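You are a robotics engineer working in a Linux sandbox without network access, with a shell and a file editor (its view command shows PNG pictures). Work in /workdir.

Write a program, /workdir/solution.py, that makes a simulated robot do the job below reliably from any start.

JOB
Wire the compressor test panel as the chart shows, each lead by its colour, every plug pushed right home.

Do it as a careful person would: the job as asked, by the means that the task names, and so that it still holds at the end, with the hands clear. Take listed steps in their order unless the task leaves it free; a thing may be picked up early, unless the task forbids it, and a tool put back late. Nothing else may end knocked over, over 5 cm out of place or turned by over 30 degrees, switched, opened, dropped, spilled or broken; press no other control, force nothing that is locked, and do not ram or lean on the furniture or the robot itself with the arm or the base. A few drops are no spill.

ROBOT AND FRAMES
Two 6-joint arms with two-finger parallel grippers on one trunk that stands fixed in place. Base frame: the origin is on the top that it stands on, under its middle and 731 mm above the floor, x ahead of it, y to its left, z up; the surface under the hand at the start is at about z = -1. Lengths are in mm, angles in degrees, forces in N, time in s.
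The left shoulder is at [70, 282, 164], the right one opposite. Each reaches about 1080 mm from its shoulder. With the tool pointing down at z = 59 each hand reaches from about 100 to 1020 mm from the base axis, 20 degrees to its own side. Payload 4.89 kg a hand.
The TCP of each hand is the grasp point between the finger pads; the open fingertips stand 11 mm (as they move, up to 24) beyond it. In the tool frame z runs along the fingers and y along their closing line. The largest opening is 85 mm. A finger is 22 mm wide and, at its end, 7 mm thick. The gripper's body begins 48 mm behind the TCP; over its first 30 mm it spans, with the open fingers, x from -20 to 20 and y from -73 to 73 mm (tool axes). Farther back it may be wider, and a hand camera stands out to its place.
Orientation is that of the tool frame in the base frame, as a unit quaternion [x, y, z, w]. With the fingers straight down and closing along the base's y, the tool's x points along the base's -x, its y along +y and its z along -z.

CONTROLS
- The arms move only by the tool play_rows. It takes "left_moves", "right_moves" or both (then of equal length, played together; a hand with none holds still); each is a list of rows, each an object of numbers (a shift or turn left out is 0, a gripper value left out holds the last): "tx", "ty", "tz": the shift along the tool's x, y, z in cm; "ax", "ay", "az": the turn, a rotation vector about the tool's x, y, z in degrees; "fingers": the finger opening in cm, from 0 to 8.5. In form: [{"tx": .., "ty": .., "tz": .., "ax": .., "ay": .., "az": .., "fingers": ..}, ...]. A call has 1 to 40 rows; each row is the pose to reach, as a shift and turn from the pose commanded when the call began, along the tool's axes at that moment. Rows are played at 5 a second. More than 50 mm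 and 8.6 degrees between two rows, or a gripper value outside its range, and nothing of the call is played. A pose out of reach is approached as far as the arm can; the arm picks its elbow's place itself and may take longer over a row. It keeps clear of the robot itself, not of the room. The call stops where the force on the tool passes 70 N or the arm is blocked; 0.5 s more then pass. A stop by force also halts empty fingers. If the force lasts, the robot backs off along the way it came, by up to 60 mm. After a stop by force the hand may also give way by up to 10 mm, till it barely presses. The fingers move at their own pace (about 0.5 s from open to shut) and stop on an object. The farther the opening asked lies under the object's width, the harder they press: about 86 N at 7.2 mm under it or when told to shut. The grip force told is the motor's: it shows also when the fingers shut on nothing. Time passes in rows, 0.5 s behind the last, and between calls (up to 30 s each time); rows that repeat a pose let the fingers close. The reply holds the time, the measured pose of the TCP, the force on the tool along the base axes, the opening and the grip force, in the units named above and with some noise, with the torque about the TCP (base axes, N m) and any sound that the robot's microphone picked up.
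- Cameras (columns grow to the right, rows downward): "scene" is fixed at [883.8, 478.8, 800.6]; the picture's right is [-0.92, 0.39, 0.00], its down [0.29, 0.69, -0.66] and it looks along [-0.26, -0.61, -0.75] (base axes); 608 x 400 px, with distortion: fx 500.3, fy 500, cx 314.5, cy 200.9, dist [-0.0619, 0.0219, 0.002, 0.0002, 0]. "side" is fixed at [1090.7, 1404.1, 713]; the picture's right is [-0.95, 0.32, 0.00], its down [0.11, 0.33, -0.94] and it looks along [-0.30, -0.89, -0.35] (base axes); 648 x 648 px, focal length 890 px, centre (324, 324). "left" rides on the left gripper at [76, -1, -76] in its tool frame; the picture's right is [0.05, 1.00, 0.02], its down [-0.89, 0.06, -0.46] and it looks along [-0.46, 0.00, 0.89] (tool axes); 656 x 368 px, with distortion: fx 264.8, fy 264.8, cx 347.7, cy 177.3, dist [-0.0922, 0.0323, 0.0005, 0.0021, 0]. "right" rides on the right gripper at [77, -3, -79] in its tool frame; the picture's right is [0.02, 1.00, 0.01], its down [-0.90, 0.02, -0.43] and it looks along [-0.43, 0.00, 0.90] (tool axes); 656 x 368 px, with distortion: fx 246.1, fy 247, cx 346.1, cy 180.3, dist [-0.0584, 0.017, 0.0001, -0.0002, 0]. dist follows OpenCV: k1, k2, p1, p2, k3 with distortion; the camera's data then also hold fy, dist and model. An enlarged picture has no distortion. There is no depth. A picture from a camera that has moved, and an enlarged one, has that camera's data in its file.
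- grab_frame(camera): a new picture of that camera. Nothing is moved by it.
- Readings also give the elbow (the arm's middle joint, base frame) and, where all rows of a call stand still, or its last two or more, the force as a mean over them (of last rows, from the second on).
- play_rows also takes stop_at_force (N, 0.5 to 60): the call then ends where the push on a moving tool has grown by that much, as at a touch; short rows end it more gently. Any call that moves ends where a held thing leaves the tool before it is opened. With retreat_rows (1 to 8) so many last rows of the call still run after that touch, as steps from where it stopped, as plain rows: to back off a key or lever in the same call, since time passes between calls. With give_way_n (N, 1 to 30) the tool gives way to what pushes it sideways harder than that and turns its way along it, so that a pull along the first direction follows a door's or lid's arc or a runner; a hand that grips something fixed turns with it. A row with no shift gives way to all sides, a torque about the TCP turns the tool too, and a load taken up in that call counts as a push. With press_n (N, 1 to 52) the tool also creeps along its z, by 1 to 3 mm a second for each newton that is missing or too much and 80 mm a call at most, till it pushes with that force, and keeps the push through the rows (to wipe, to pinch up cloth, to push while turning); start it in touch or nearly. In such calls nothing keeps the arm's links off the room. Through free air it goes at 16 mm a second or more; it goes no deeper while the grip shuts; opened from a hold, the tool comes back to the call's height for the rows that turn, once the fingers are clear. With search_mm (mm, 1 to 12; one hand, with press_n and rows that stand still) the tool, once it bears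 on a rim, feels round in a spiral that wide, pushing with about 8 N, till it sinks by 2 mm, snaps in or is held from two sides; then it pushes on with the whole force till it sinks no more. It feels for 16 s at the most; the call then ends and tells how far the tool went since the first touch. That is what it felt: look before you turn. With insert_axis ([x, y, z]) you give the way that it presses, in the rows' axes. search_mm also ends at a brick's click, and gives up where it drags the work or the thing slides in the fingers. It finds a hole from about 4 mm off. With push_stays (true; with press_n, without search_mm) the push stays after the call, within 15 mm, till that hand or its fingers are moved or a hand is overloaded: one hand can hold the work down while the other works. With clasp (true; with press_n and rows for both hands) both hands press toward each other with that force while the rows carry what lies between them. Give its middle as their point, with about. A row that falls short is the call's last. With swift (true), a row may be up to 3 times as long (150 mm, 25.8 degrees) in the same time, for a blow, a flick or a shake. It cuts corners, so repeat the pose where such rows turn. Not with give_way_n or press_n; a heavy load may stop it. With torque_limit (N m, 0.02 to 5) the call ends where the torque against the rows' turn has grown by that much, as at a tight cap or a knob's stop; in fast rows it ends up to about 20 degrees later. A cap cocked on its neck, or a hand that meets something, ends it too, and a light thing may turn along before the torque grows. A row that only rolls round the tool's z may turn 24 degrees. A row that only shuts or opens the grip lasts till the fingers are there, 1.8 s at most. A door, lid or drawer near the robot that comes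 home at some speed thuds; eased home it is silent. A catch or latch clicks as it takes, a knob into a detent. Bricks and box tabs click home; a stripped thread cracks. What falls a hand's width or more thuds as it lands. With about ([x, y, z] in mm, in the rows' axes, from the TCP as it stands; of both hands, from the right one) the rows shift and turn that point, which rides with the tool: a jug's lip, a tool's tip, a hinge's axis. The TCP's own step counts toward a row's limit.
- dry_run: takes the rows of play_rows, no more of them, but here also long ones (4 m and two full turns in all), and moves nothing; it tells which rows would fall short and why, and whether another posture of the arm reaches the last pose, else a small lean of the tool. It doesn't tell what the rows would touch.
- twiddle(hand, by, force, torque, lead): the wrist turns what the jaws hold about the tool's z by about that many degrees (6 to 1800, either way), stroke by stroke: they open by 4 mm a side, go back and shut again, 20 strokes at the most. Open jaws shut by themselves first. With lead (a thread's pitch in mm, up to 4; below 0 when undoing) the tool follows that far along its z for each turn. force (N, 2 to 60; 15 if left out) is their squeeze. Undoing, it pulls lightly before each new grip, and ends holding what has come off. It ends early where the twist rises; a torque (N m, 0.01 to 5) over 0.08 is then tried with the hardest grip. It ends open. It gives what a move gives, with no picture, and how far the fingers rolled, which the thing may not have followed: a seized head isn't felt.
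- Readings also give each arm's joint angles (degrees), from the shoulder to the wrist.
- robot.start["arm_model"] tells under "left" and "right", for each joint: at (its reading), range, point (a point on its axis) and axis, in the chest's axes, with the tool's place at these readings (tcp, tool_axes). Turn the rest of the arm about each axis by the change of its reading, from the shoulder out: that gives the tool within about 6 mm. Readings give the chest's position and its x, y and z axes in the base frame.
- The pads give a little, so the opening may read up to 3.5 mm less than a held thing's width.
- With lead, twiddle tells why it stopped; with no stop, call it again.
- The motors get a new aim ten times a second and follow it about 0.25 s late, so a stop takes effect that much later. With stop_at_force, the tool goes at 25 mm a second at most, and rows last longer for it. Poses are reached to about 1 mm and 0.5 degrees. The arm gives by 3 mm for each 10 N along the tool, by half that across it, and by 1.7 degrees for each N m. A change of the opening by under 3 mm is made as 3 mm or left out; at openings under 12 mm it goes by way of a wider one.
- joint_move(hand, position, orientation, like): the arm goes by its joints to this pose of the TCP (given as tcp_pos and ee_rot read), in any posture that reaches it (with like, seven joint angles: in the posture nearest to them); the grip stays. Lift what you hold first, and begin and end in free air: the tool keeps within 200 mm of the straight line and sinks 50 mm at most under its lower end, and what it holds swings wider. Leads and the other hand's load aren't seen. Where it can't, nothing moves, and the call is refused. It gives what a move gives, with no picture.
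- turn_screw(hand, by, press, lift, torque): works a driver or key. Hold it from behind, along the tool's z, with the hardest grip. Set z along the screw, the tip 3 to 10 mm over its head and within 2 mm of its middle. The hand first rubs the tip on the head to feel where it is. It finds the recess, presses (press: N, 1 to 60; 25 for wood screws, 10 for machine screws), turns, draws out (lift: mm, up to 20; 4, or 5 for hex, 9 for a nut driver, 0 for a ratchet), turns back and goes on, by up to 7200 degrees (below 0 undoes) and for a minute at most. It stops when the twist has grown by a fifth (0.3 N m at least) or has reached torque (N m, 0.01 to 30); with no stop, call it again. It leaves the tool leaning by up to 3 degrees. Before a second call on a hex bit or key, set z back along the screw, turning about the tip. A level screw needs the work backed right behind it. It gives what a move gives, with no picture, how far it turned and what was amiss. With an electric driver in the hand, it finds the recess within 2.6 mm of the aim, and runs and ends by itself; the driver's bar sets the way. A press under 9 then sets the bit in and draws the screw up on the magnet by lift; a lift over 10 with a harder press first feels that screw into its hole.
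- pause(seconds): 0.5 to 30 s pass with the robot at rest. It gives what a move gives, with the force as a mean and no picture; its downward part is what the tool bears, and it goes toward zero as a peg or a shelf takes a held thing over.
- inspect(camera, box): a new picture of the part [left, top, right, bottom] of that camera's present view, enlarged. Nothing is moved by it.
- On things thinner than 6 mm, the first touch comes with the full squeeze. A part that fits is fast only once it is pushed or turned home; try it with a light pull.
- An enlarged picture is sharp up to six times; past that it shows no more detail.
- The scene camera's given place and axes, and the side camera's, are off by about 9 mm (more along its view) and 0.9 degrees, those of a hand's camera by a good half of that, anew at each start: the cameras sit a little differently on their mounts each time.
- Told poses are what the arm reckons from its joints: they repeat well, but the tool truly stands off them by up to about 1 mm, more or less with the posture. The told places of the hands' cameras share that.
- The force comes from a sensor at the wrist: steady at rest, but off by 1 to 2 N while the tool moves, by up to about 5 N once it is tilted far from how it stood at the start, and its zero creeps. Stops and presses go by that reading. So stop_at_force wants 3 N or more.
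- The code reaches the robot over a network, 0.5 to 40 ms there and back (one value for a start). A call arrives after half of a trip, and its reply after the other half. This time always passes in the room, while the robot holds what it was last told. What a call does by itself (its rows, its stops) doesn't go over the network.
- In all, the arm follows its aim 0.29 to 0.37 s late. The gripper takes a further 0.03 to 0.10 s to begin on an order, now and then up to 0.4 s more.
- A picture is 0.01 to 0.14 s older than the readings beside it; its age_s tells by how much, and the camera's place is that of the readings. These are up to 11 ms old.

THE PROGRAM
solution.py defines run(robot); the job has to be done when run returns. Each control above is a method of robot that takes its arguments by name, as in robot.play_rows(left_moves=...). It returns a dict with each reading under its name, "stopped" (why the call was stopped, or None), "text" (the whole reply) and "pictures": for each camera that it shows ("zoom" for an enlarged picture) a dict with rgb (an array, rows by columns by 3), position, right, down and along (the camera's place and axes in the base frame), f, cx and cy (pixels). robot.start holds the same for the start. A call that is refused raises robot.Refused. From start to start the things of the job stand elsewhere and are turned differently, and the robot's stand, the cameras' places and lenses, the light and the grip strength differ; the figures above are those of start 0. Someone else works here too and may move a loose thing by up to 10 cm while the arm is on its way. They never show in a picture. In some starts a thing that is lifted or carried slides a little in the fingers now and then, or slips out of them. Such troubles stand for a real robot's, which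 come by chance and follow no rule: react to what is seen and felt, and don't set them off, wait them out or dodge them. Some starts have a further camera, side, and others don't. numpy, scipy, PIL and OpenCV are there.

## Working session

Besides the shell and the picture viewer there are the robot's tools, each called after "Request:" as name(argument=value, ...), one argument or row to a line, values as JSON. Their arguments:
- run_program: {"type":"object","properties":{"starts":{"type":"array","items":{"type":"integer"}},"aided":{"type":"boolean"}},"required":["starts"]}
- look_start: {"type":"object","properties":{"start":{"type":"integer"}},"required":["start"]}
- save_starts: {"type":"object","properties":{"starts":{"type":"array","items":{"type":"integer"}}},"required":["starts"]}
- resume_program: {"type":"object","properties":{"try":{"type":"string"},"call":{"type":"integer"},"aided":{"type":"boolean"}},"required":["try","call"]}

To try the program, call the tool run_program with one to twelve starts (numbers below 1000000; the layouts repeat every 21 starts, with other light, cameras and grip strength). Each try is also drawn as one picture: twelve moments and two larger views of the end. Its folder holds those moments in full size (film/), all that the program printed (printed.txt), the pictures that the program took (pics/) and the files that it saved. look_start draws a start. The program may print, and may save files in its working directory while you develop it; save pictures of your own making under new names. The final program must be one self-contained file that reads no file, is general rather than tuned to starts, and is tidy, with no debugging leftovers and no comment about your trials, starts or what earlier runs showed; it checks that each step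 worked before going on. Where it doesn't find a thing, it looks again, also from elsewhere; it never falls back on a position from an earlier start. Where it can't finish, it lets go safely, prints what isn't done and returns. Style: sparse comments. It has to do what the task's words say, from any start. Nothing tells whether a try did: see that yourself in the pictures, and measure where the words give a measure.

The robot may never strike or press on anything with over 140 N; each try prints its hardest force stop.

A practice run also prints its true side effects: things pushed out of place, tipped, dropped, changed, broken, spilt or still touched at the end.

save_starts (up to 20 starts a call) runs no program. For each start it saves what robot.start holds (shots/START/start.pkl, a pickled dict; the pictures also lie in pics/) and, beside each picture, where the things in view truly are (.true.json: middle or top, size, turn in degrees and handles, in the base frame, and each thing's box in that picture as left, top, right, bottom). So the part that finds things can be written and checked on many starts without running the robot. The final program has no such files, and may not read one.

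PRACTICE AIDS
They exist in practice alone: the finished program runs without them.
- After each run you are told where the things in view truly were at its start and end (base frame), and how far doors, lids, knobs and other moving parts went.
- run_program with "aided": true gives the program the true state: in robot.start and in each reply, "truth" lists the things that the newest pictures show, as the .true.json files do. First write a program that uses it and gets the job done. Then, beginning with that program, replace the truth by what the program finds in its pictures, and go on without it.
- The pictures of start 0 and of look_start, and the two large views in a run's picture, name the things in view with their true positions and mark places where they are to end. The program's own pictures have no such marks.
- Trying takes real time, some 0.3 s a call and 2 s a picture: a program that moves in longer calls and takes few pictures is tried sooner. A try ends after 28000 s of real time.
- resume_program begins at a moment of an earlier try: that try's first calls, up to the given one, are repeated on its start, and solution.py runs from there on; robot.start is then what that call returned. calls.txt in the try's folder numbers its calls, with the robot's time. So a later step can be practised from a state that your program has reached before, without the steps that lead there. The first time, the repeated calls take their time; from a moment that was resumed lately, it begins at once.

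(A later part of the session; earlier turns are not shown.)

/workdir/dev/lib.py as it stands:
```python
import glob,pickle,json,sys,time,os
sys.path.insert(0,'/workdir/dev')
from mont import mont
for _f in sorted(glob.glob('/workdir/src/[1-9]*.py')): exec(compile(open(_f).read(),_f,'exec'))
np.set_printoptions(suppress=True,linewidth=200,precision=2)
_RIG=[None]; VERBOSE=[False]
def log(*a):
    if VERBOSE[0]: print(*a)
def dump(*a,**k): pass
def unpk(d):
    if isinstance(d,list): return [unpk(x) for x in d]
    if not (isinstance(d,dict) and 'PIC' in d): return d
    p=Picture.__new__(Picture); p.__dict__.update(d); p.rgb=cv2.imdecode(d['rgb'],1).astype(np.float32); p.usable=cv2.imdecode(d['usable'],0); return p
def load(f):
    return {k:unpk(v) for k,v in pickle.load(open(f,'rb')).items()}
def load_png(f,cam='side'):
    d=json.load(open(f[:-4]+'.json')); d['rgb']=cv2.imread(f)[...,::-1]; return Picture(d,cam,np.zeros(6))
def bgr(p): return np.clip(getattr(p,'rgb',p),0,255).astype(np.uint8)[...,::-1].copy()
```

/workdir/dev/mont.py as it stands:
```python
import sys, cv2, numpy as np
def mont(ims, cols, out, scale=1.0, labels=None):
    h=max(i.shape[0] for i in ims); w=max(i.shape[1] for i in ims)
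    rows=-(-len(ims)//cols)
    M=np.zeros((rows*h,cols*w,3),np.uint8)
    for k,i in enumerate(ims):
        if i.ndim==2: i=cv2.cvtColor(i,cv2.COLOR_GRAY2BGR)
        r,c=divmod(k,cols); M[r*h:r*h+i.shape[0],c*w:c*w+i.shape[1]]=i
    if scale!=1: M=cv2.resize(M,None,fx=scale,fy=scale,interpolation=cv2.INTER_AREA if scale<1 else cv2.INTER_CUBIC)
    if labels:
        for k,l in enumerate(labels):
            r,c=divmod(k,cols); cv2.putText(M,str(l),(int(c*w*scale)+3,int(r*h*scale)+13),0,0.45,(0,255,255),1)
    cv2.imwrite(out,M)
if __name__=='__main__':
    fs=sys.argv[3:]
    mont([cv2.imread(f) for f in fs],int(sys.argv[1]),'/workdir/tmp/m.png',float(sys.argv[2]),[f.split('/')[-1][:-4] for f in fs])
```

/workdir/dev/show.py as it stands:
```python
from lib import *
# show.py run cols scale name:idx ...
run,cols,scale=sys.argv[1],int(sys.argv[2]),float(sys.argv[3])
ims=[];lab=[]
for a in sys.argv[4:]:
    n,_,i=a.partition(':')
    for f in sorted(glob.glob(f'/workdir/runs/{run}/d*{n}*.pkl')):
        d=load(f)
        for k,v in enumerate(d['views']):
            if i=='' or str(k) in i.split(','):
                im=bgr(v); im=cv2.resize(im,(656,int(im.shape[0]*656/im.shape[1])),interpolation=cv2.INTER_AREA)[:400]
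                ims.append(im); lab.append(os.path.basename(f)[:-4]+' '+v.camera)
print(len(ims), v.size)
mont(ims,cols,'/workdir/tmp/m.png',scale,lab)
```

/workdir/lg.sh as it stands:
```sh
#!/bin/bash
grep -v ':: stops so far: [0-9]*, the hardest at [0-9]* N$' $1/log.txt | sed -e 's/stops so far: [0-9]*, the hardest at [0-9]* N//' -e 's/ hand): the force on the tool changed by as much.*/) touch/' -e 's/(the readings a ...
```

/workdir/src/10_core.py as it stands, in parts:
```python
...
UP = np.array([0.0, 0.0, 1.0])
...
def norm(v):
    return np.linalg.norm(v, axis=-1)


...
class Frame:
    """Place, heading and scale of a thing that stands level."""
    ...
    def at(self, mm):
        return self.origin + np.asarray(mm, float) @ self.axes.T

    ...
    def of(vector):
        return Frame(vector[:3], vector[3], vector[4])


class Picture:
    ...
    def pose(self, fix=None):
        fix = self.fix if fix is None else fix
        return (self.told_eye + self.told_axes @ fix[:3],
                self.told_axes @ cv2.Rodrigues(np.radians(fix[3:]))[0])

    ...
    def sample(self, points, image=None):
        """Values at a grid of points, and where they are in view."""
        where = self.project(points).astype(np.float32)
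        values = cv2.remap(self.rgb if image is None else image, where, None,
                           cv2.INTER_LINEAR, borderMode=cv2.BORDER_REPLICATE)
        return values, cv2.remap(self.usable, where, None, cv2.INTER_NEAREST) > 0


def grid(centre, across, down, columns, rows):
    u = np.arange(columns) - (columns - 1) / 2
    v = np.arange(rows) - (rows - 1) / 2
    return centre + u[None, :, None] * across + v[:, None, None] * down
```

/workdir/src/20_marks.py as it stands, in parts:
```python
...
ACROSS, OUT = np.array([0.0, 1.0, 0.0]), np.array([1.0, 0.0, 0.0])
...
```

View /workdir/tmp/m.png

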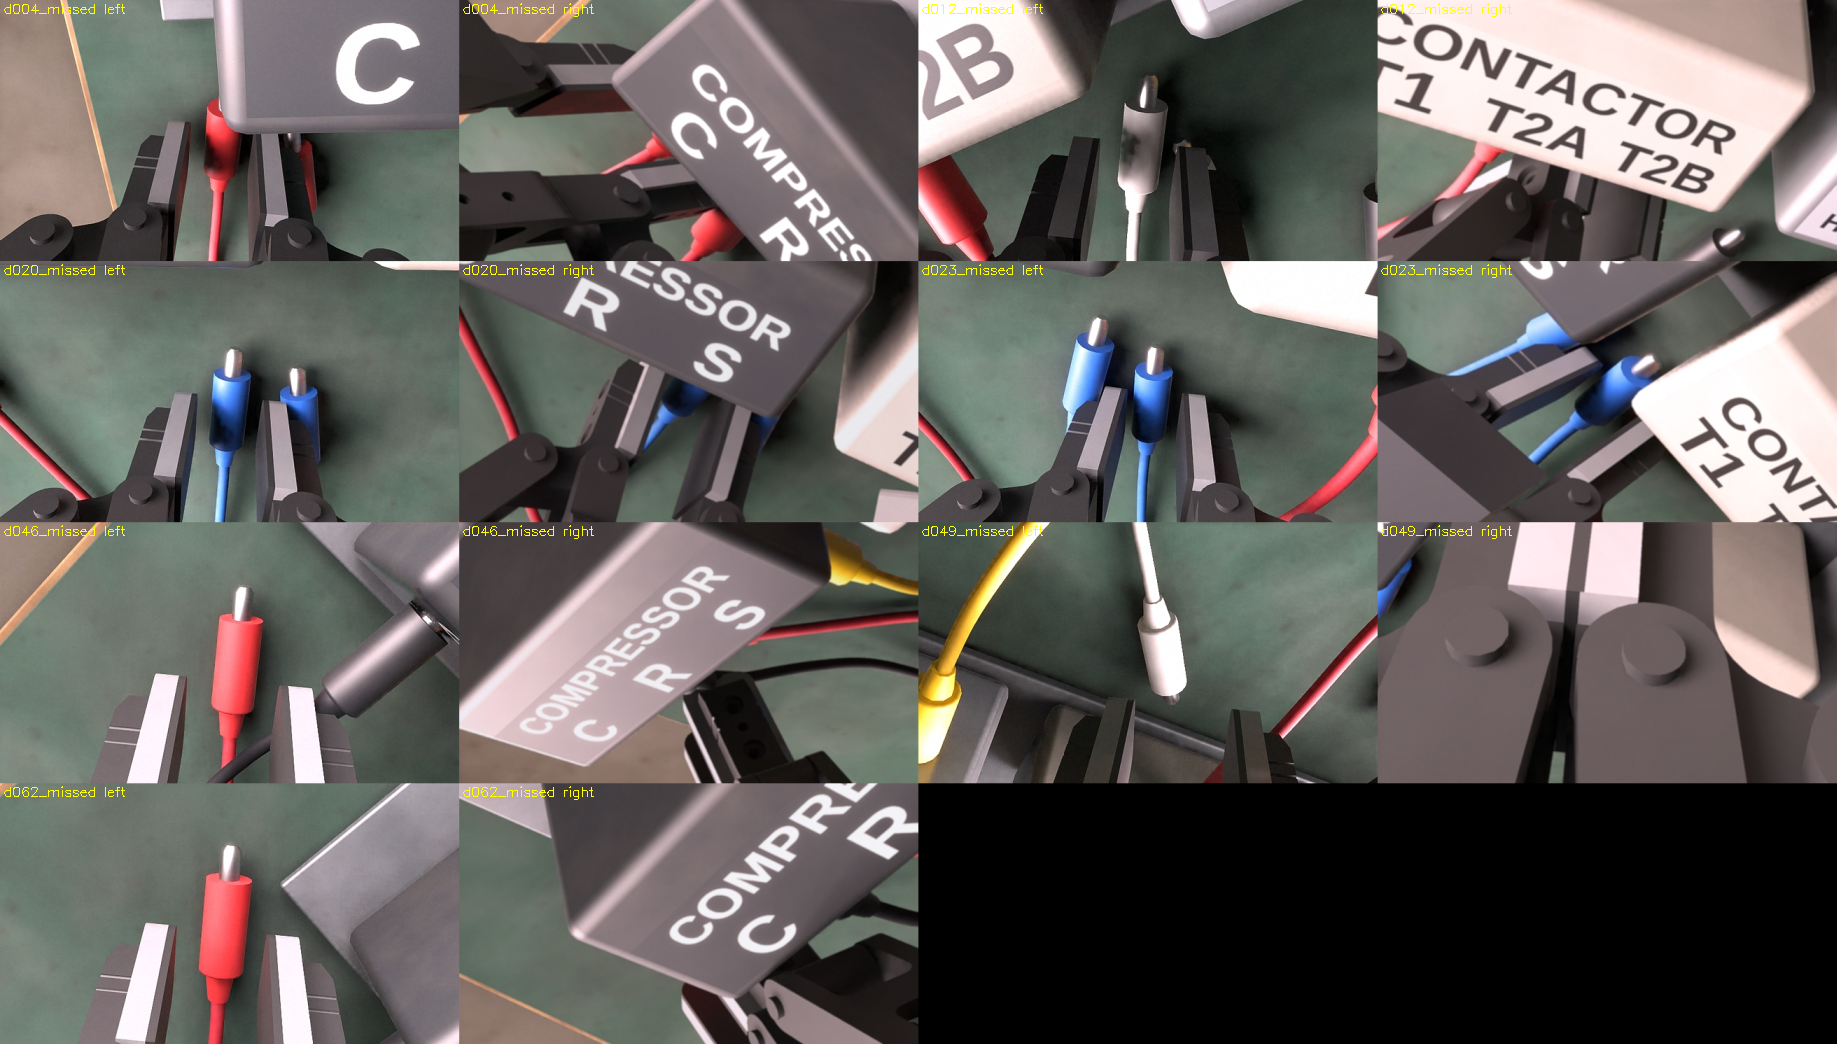

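```bash
cd /workdir && cat > dev/ortho.py <<'E'
from lib import *
def ortho(d,step=0.8,z=None):
    P=Frame.of(d['panel']); z=-29*P.scale if z is None else z
    W,H=int(640/step),int(290/step)
    g=grid(P.at([105,0,z]),P.axes@ACROSS*step,P.axes@OUT*step,W,H)
    out=np.zeros((H,W,3),np.float32); best=np.full((H,W),1e9)
    for v in d['views']:
        im,seen=v.sample(g); c=np.where(seen,norm(g-v.pose()[0]),1e9)
        m=c<best; out[m]=im[m]; best[m]=c[m]
    return out
if __name__=='__main__':
    fs=sorted(glob.glob(f'/workdir/runs/{sys.argv[1]}/d*survey.pkl'))
    if len(sys.argv)>3: fs=[fs[int(i)] for i in sys.argv[3].split(',')]
    step=float(sys.argv[2]) if len(sys.argv)>2 else 1.0
    mont([bgr(ortho(load(f),step)) for f in fs],max(1,int(3*step)),'/workdir/tmp/m.png',1,[os.path.basename(f) for f in fs])
E
cd dev; python ortho.py 012_start13
```

```text
(no output)
```

View /workdir/tmp/m.png

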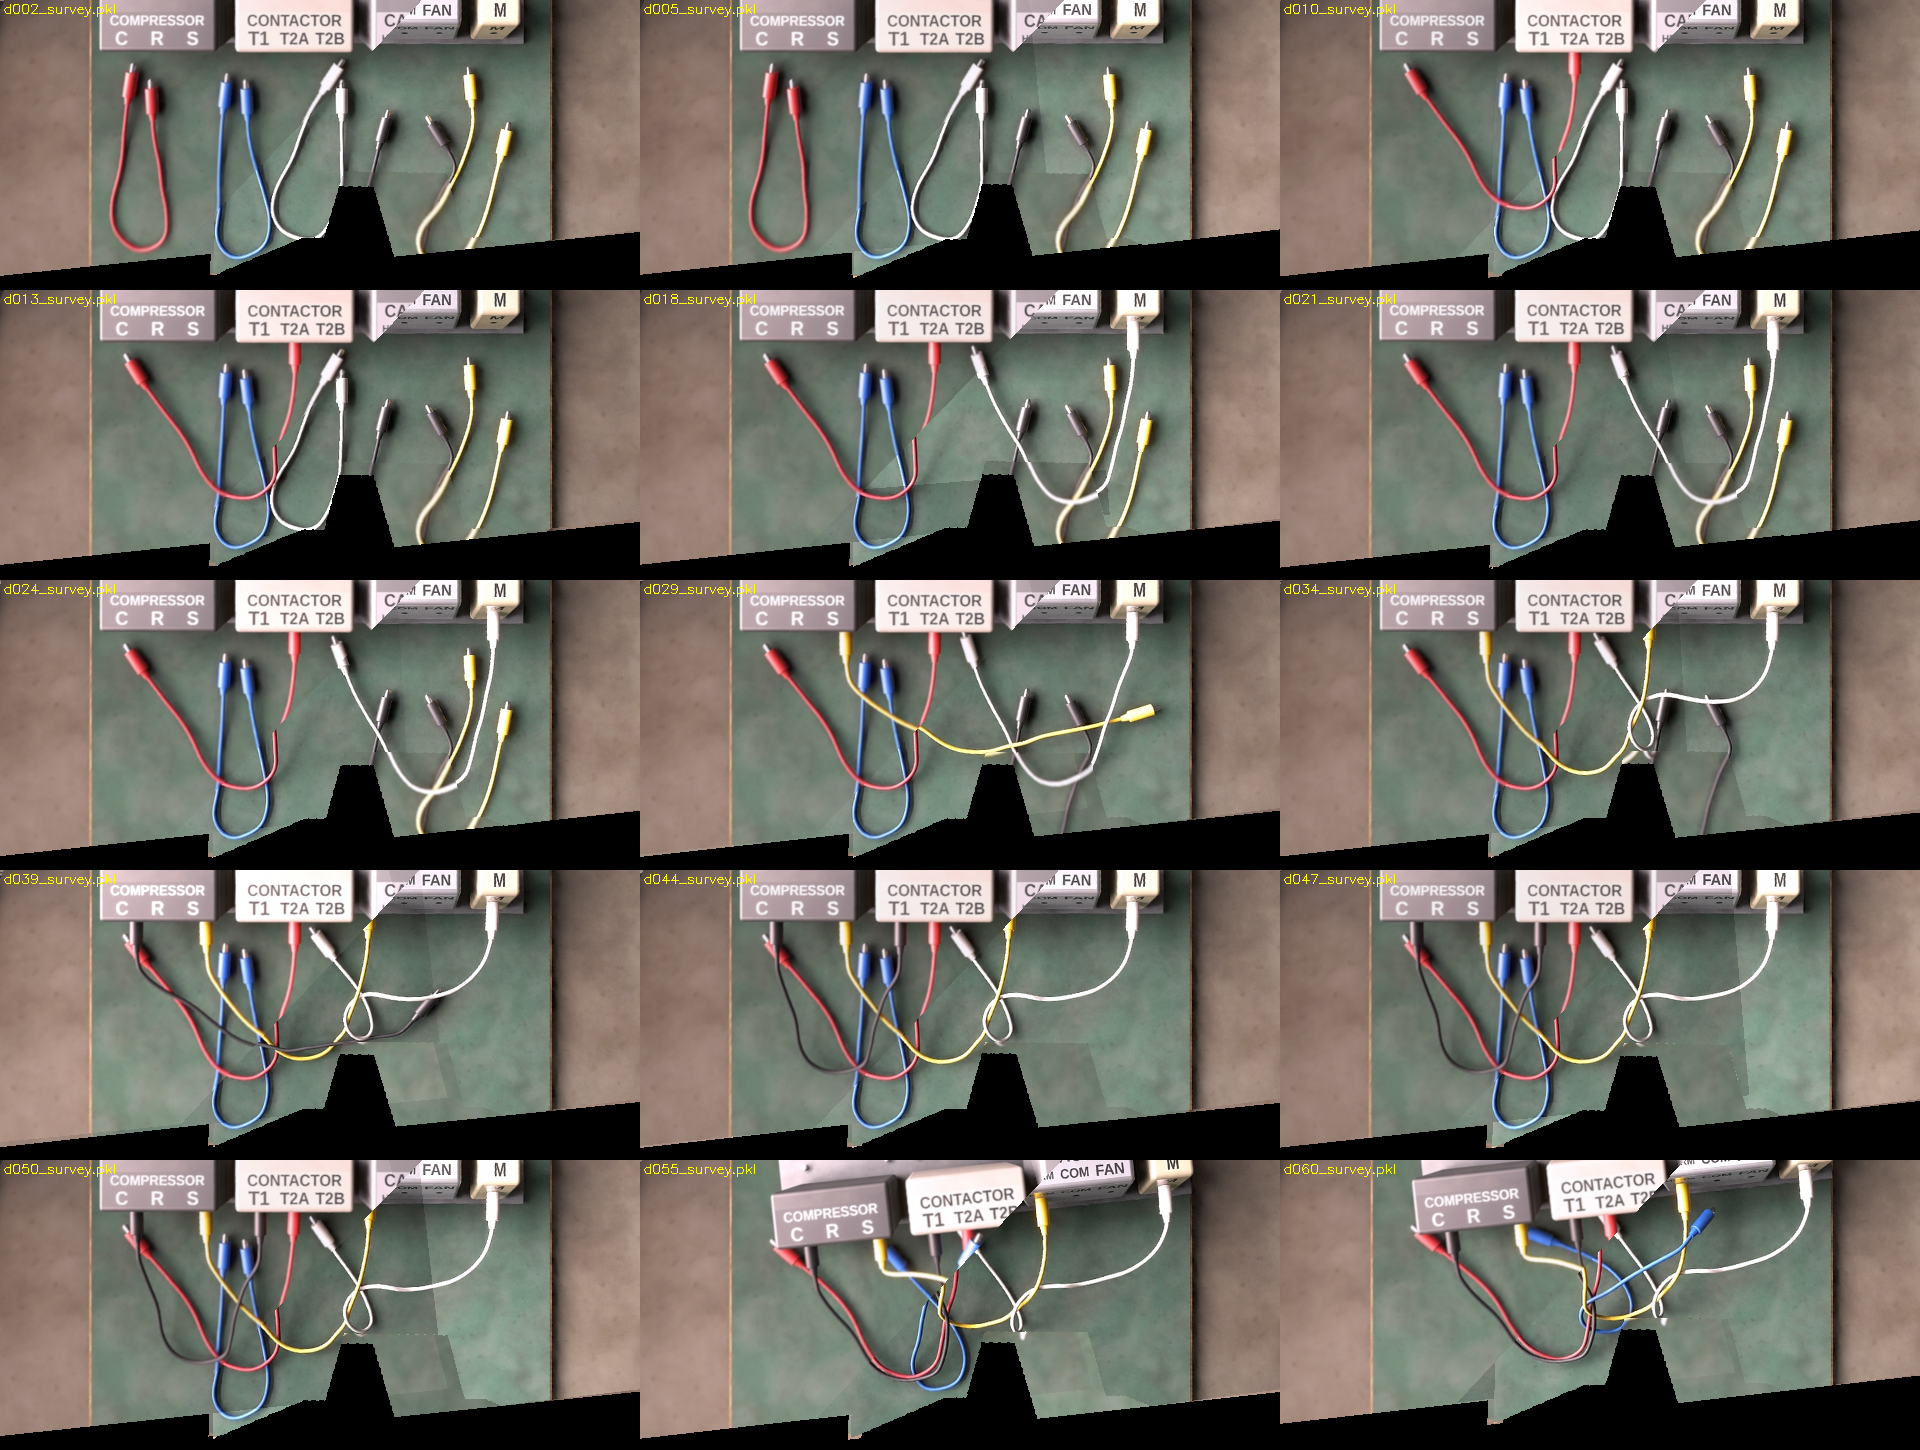

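```bash
cd /workdir
cd dev; python show.py 012_start0 6 0.5 held; cp ../tmp/m.png ../tmp/m1.png; cd ..; python dev/mont.py 4 0.75 $(for i in 0 1 2 3 5 6 8 9 12 15 17 19; do ls shots/$i/pics/*scene.png; done); python - <<'E'
import json,glob
names={}
for f in glob.glob('/workdir/shots/*/pics/*.true.json'):
    d=json.load(open(f)); 
    for t in (d['things'] if isinstance(d,dict) else d): names[t['name']]=names.get(t['name'],0)+1
print(names); print(json.dumps(d)[:900])
E
```

```text
24 [608 397]
{'black test lead': 160, 'black bullet plug': 320, 'red test lead': 160, 'red bullet plug': 320, 'yellow test lead': 160, 'yellow bullet plug': 320, 'blue test lead': 160, 'blue bullet plug': 320, 'white test lead': 160, 'white bullet plug': 320, 'blue shirt': 44, 'compressor test panel': 96, 'wiring job board': 16, 'wiring chart': 4}
{"time_s": 0.0, "things": [{"name": "black test lead", "centre": [610.0, -90.0, 10.0], "corners": [[665.0, -85.0, 9.0], [542.0, -37.0, 13.0], [534.0, -104.0, 13.0], [655.0, -131.0, 9.0]], "top_z": 13.0, "box": [204, 73, 265, 164]}, {"name": "black bullet plug", "centre": [517.0, -97.0, 13.0], "size": [11.0, 11.0, 41.0], "yaw": 68.0, "tilt": 90, "foot_top_z": [7.0, 19.0], "box": [209, 43, 222, 74]}, {"name": "black bullet plug", "centre": [525.0, -44.0, 13.0], "size": [11.0, 11.0, 41.0], "yaw": 113.0, "tilt": 90, "foot_top_z": [7.0, 19.0], "box": [245, 48, 262, 78]}, {"name": "red test lead", "centre": [546.0, -347.0, 10.0], "corners": [[603.0, -368.0, 9.0], [604.0, -330.0, 9.0], [480.0, -324.0, 13.0], [461.0, -347.0, 13.0]], "top_z": 13.0, "box": [39, 27, 93, 132]}, {"name": "red bullet plug", "centre": [443.0, -342.0, 13.0], "size": [11.0, 11.0, 41.0], "yaw": 75.0, "tilt": 90, "foot_top
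```

View /workdir/tmp/m1.png

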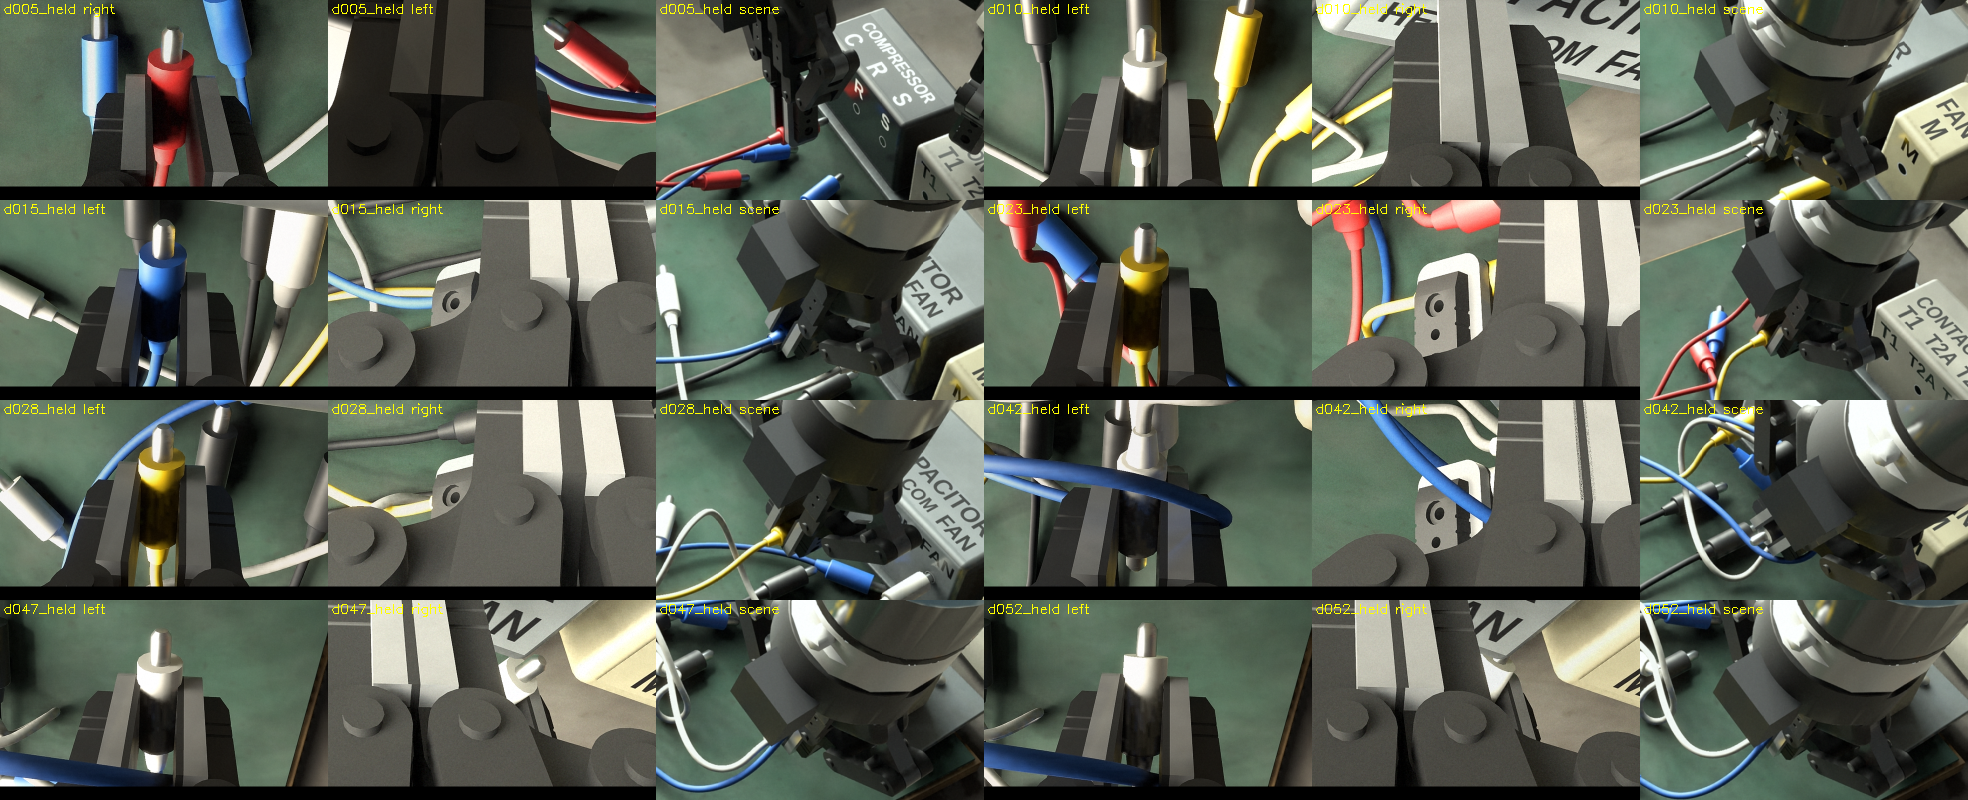

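View /workdir/tmp/m.png

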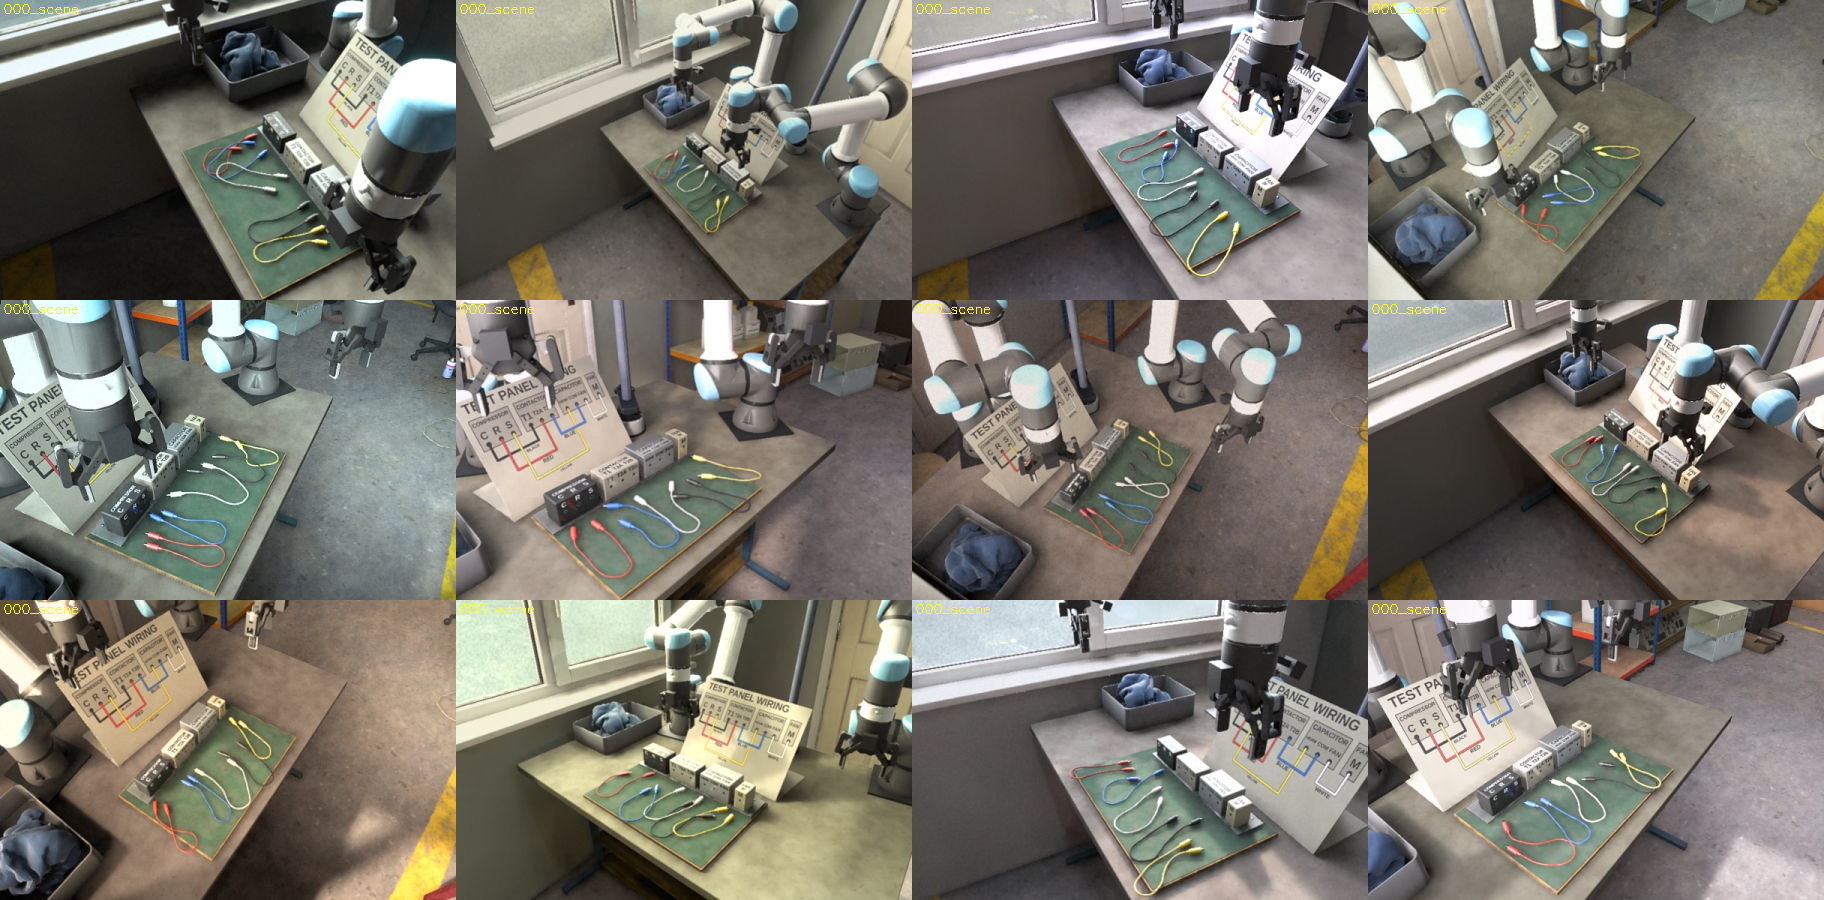

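```bash
cd /workdir/dev && cat > t_h.py <<'E'
from lib import *
ims=[];lab=[]
for run in ('012_start0','012_start3','012_start13'):
    for f in sorted(glob.glob(f'/workdir/runs/{run}/d*hover.pkl'))[:12]:
        d=load(f); p=d['plug']; v=d['views'][0]; s=d['panel'][4]
        w=p['way']; n=np.cross(UP,w)
        im,seen=v.sample(grid(p['centre'],-n*s/5,-w*s/5,161,301))
        im=bgr(im)
        for t in (-18,-11,0,11,19.5): cv2.line(im,(0,int(150-5*t)),(20,int(150-5*t)),(0,255,255),1)
        for t in (-5,5): cv2.line(im,(80+5*t,0),(80+5*t,15),(0,255,255),1)
        ims.append(im)
mont(ims,12,'/workdir/tmp/m.png',1)
print([t for t in v.truth['things'] if 'plug' in t['name']][:3] if isinstance(v.truth,dict) else [t for t in v.truth if 'plug' in t['name']][:3])
E
python t_h.py
```

```text
[{'name': 'black bullet plug', 'centre': [415.0, -317.0, 44.0], 'size': [11.0, 11.0, 41.0], 'yaw': 84.0, 'tilt': 94, 'foot_top_z': [36.0, 52.0]}, {'name': 'black bullet plug', 'centre': [428.0, -206.0, 46.0], 'size': [11.0, 11.0, 41.0], 'yaw': 83.0, 'tilt': 89, 'foot_top_z': [39.0, 52.0]}, {'name': 'red bullet plug', 'centre': [441.0, -335.0, 13.0], 'size': [11.0, 11.0, 41.0], 'yaw': 122.0, 'tilt': 90, 'foot_top_z': [7.0, 19.0]}]
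```

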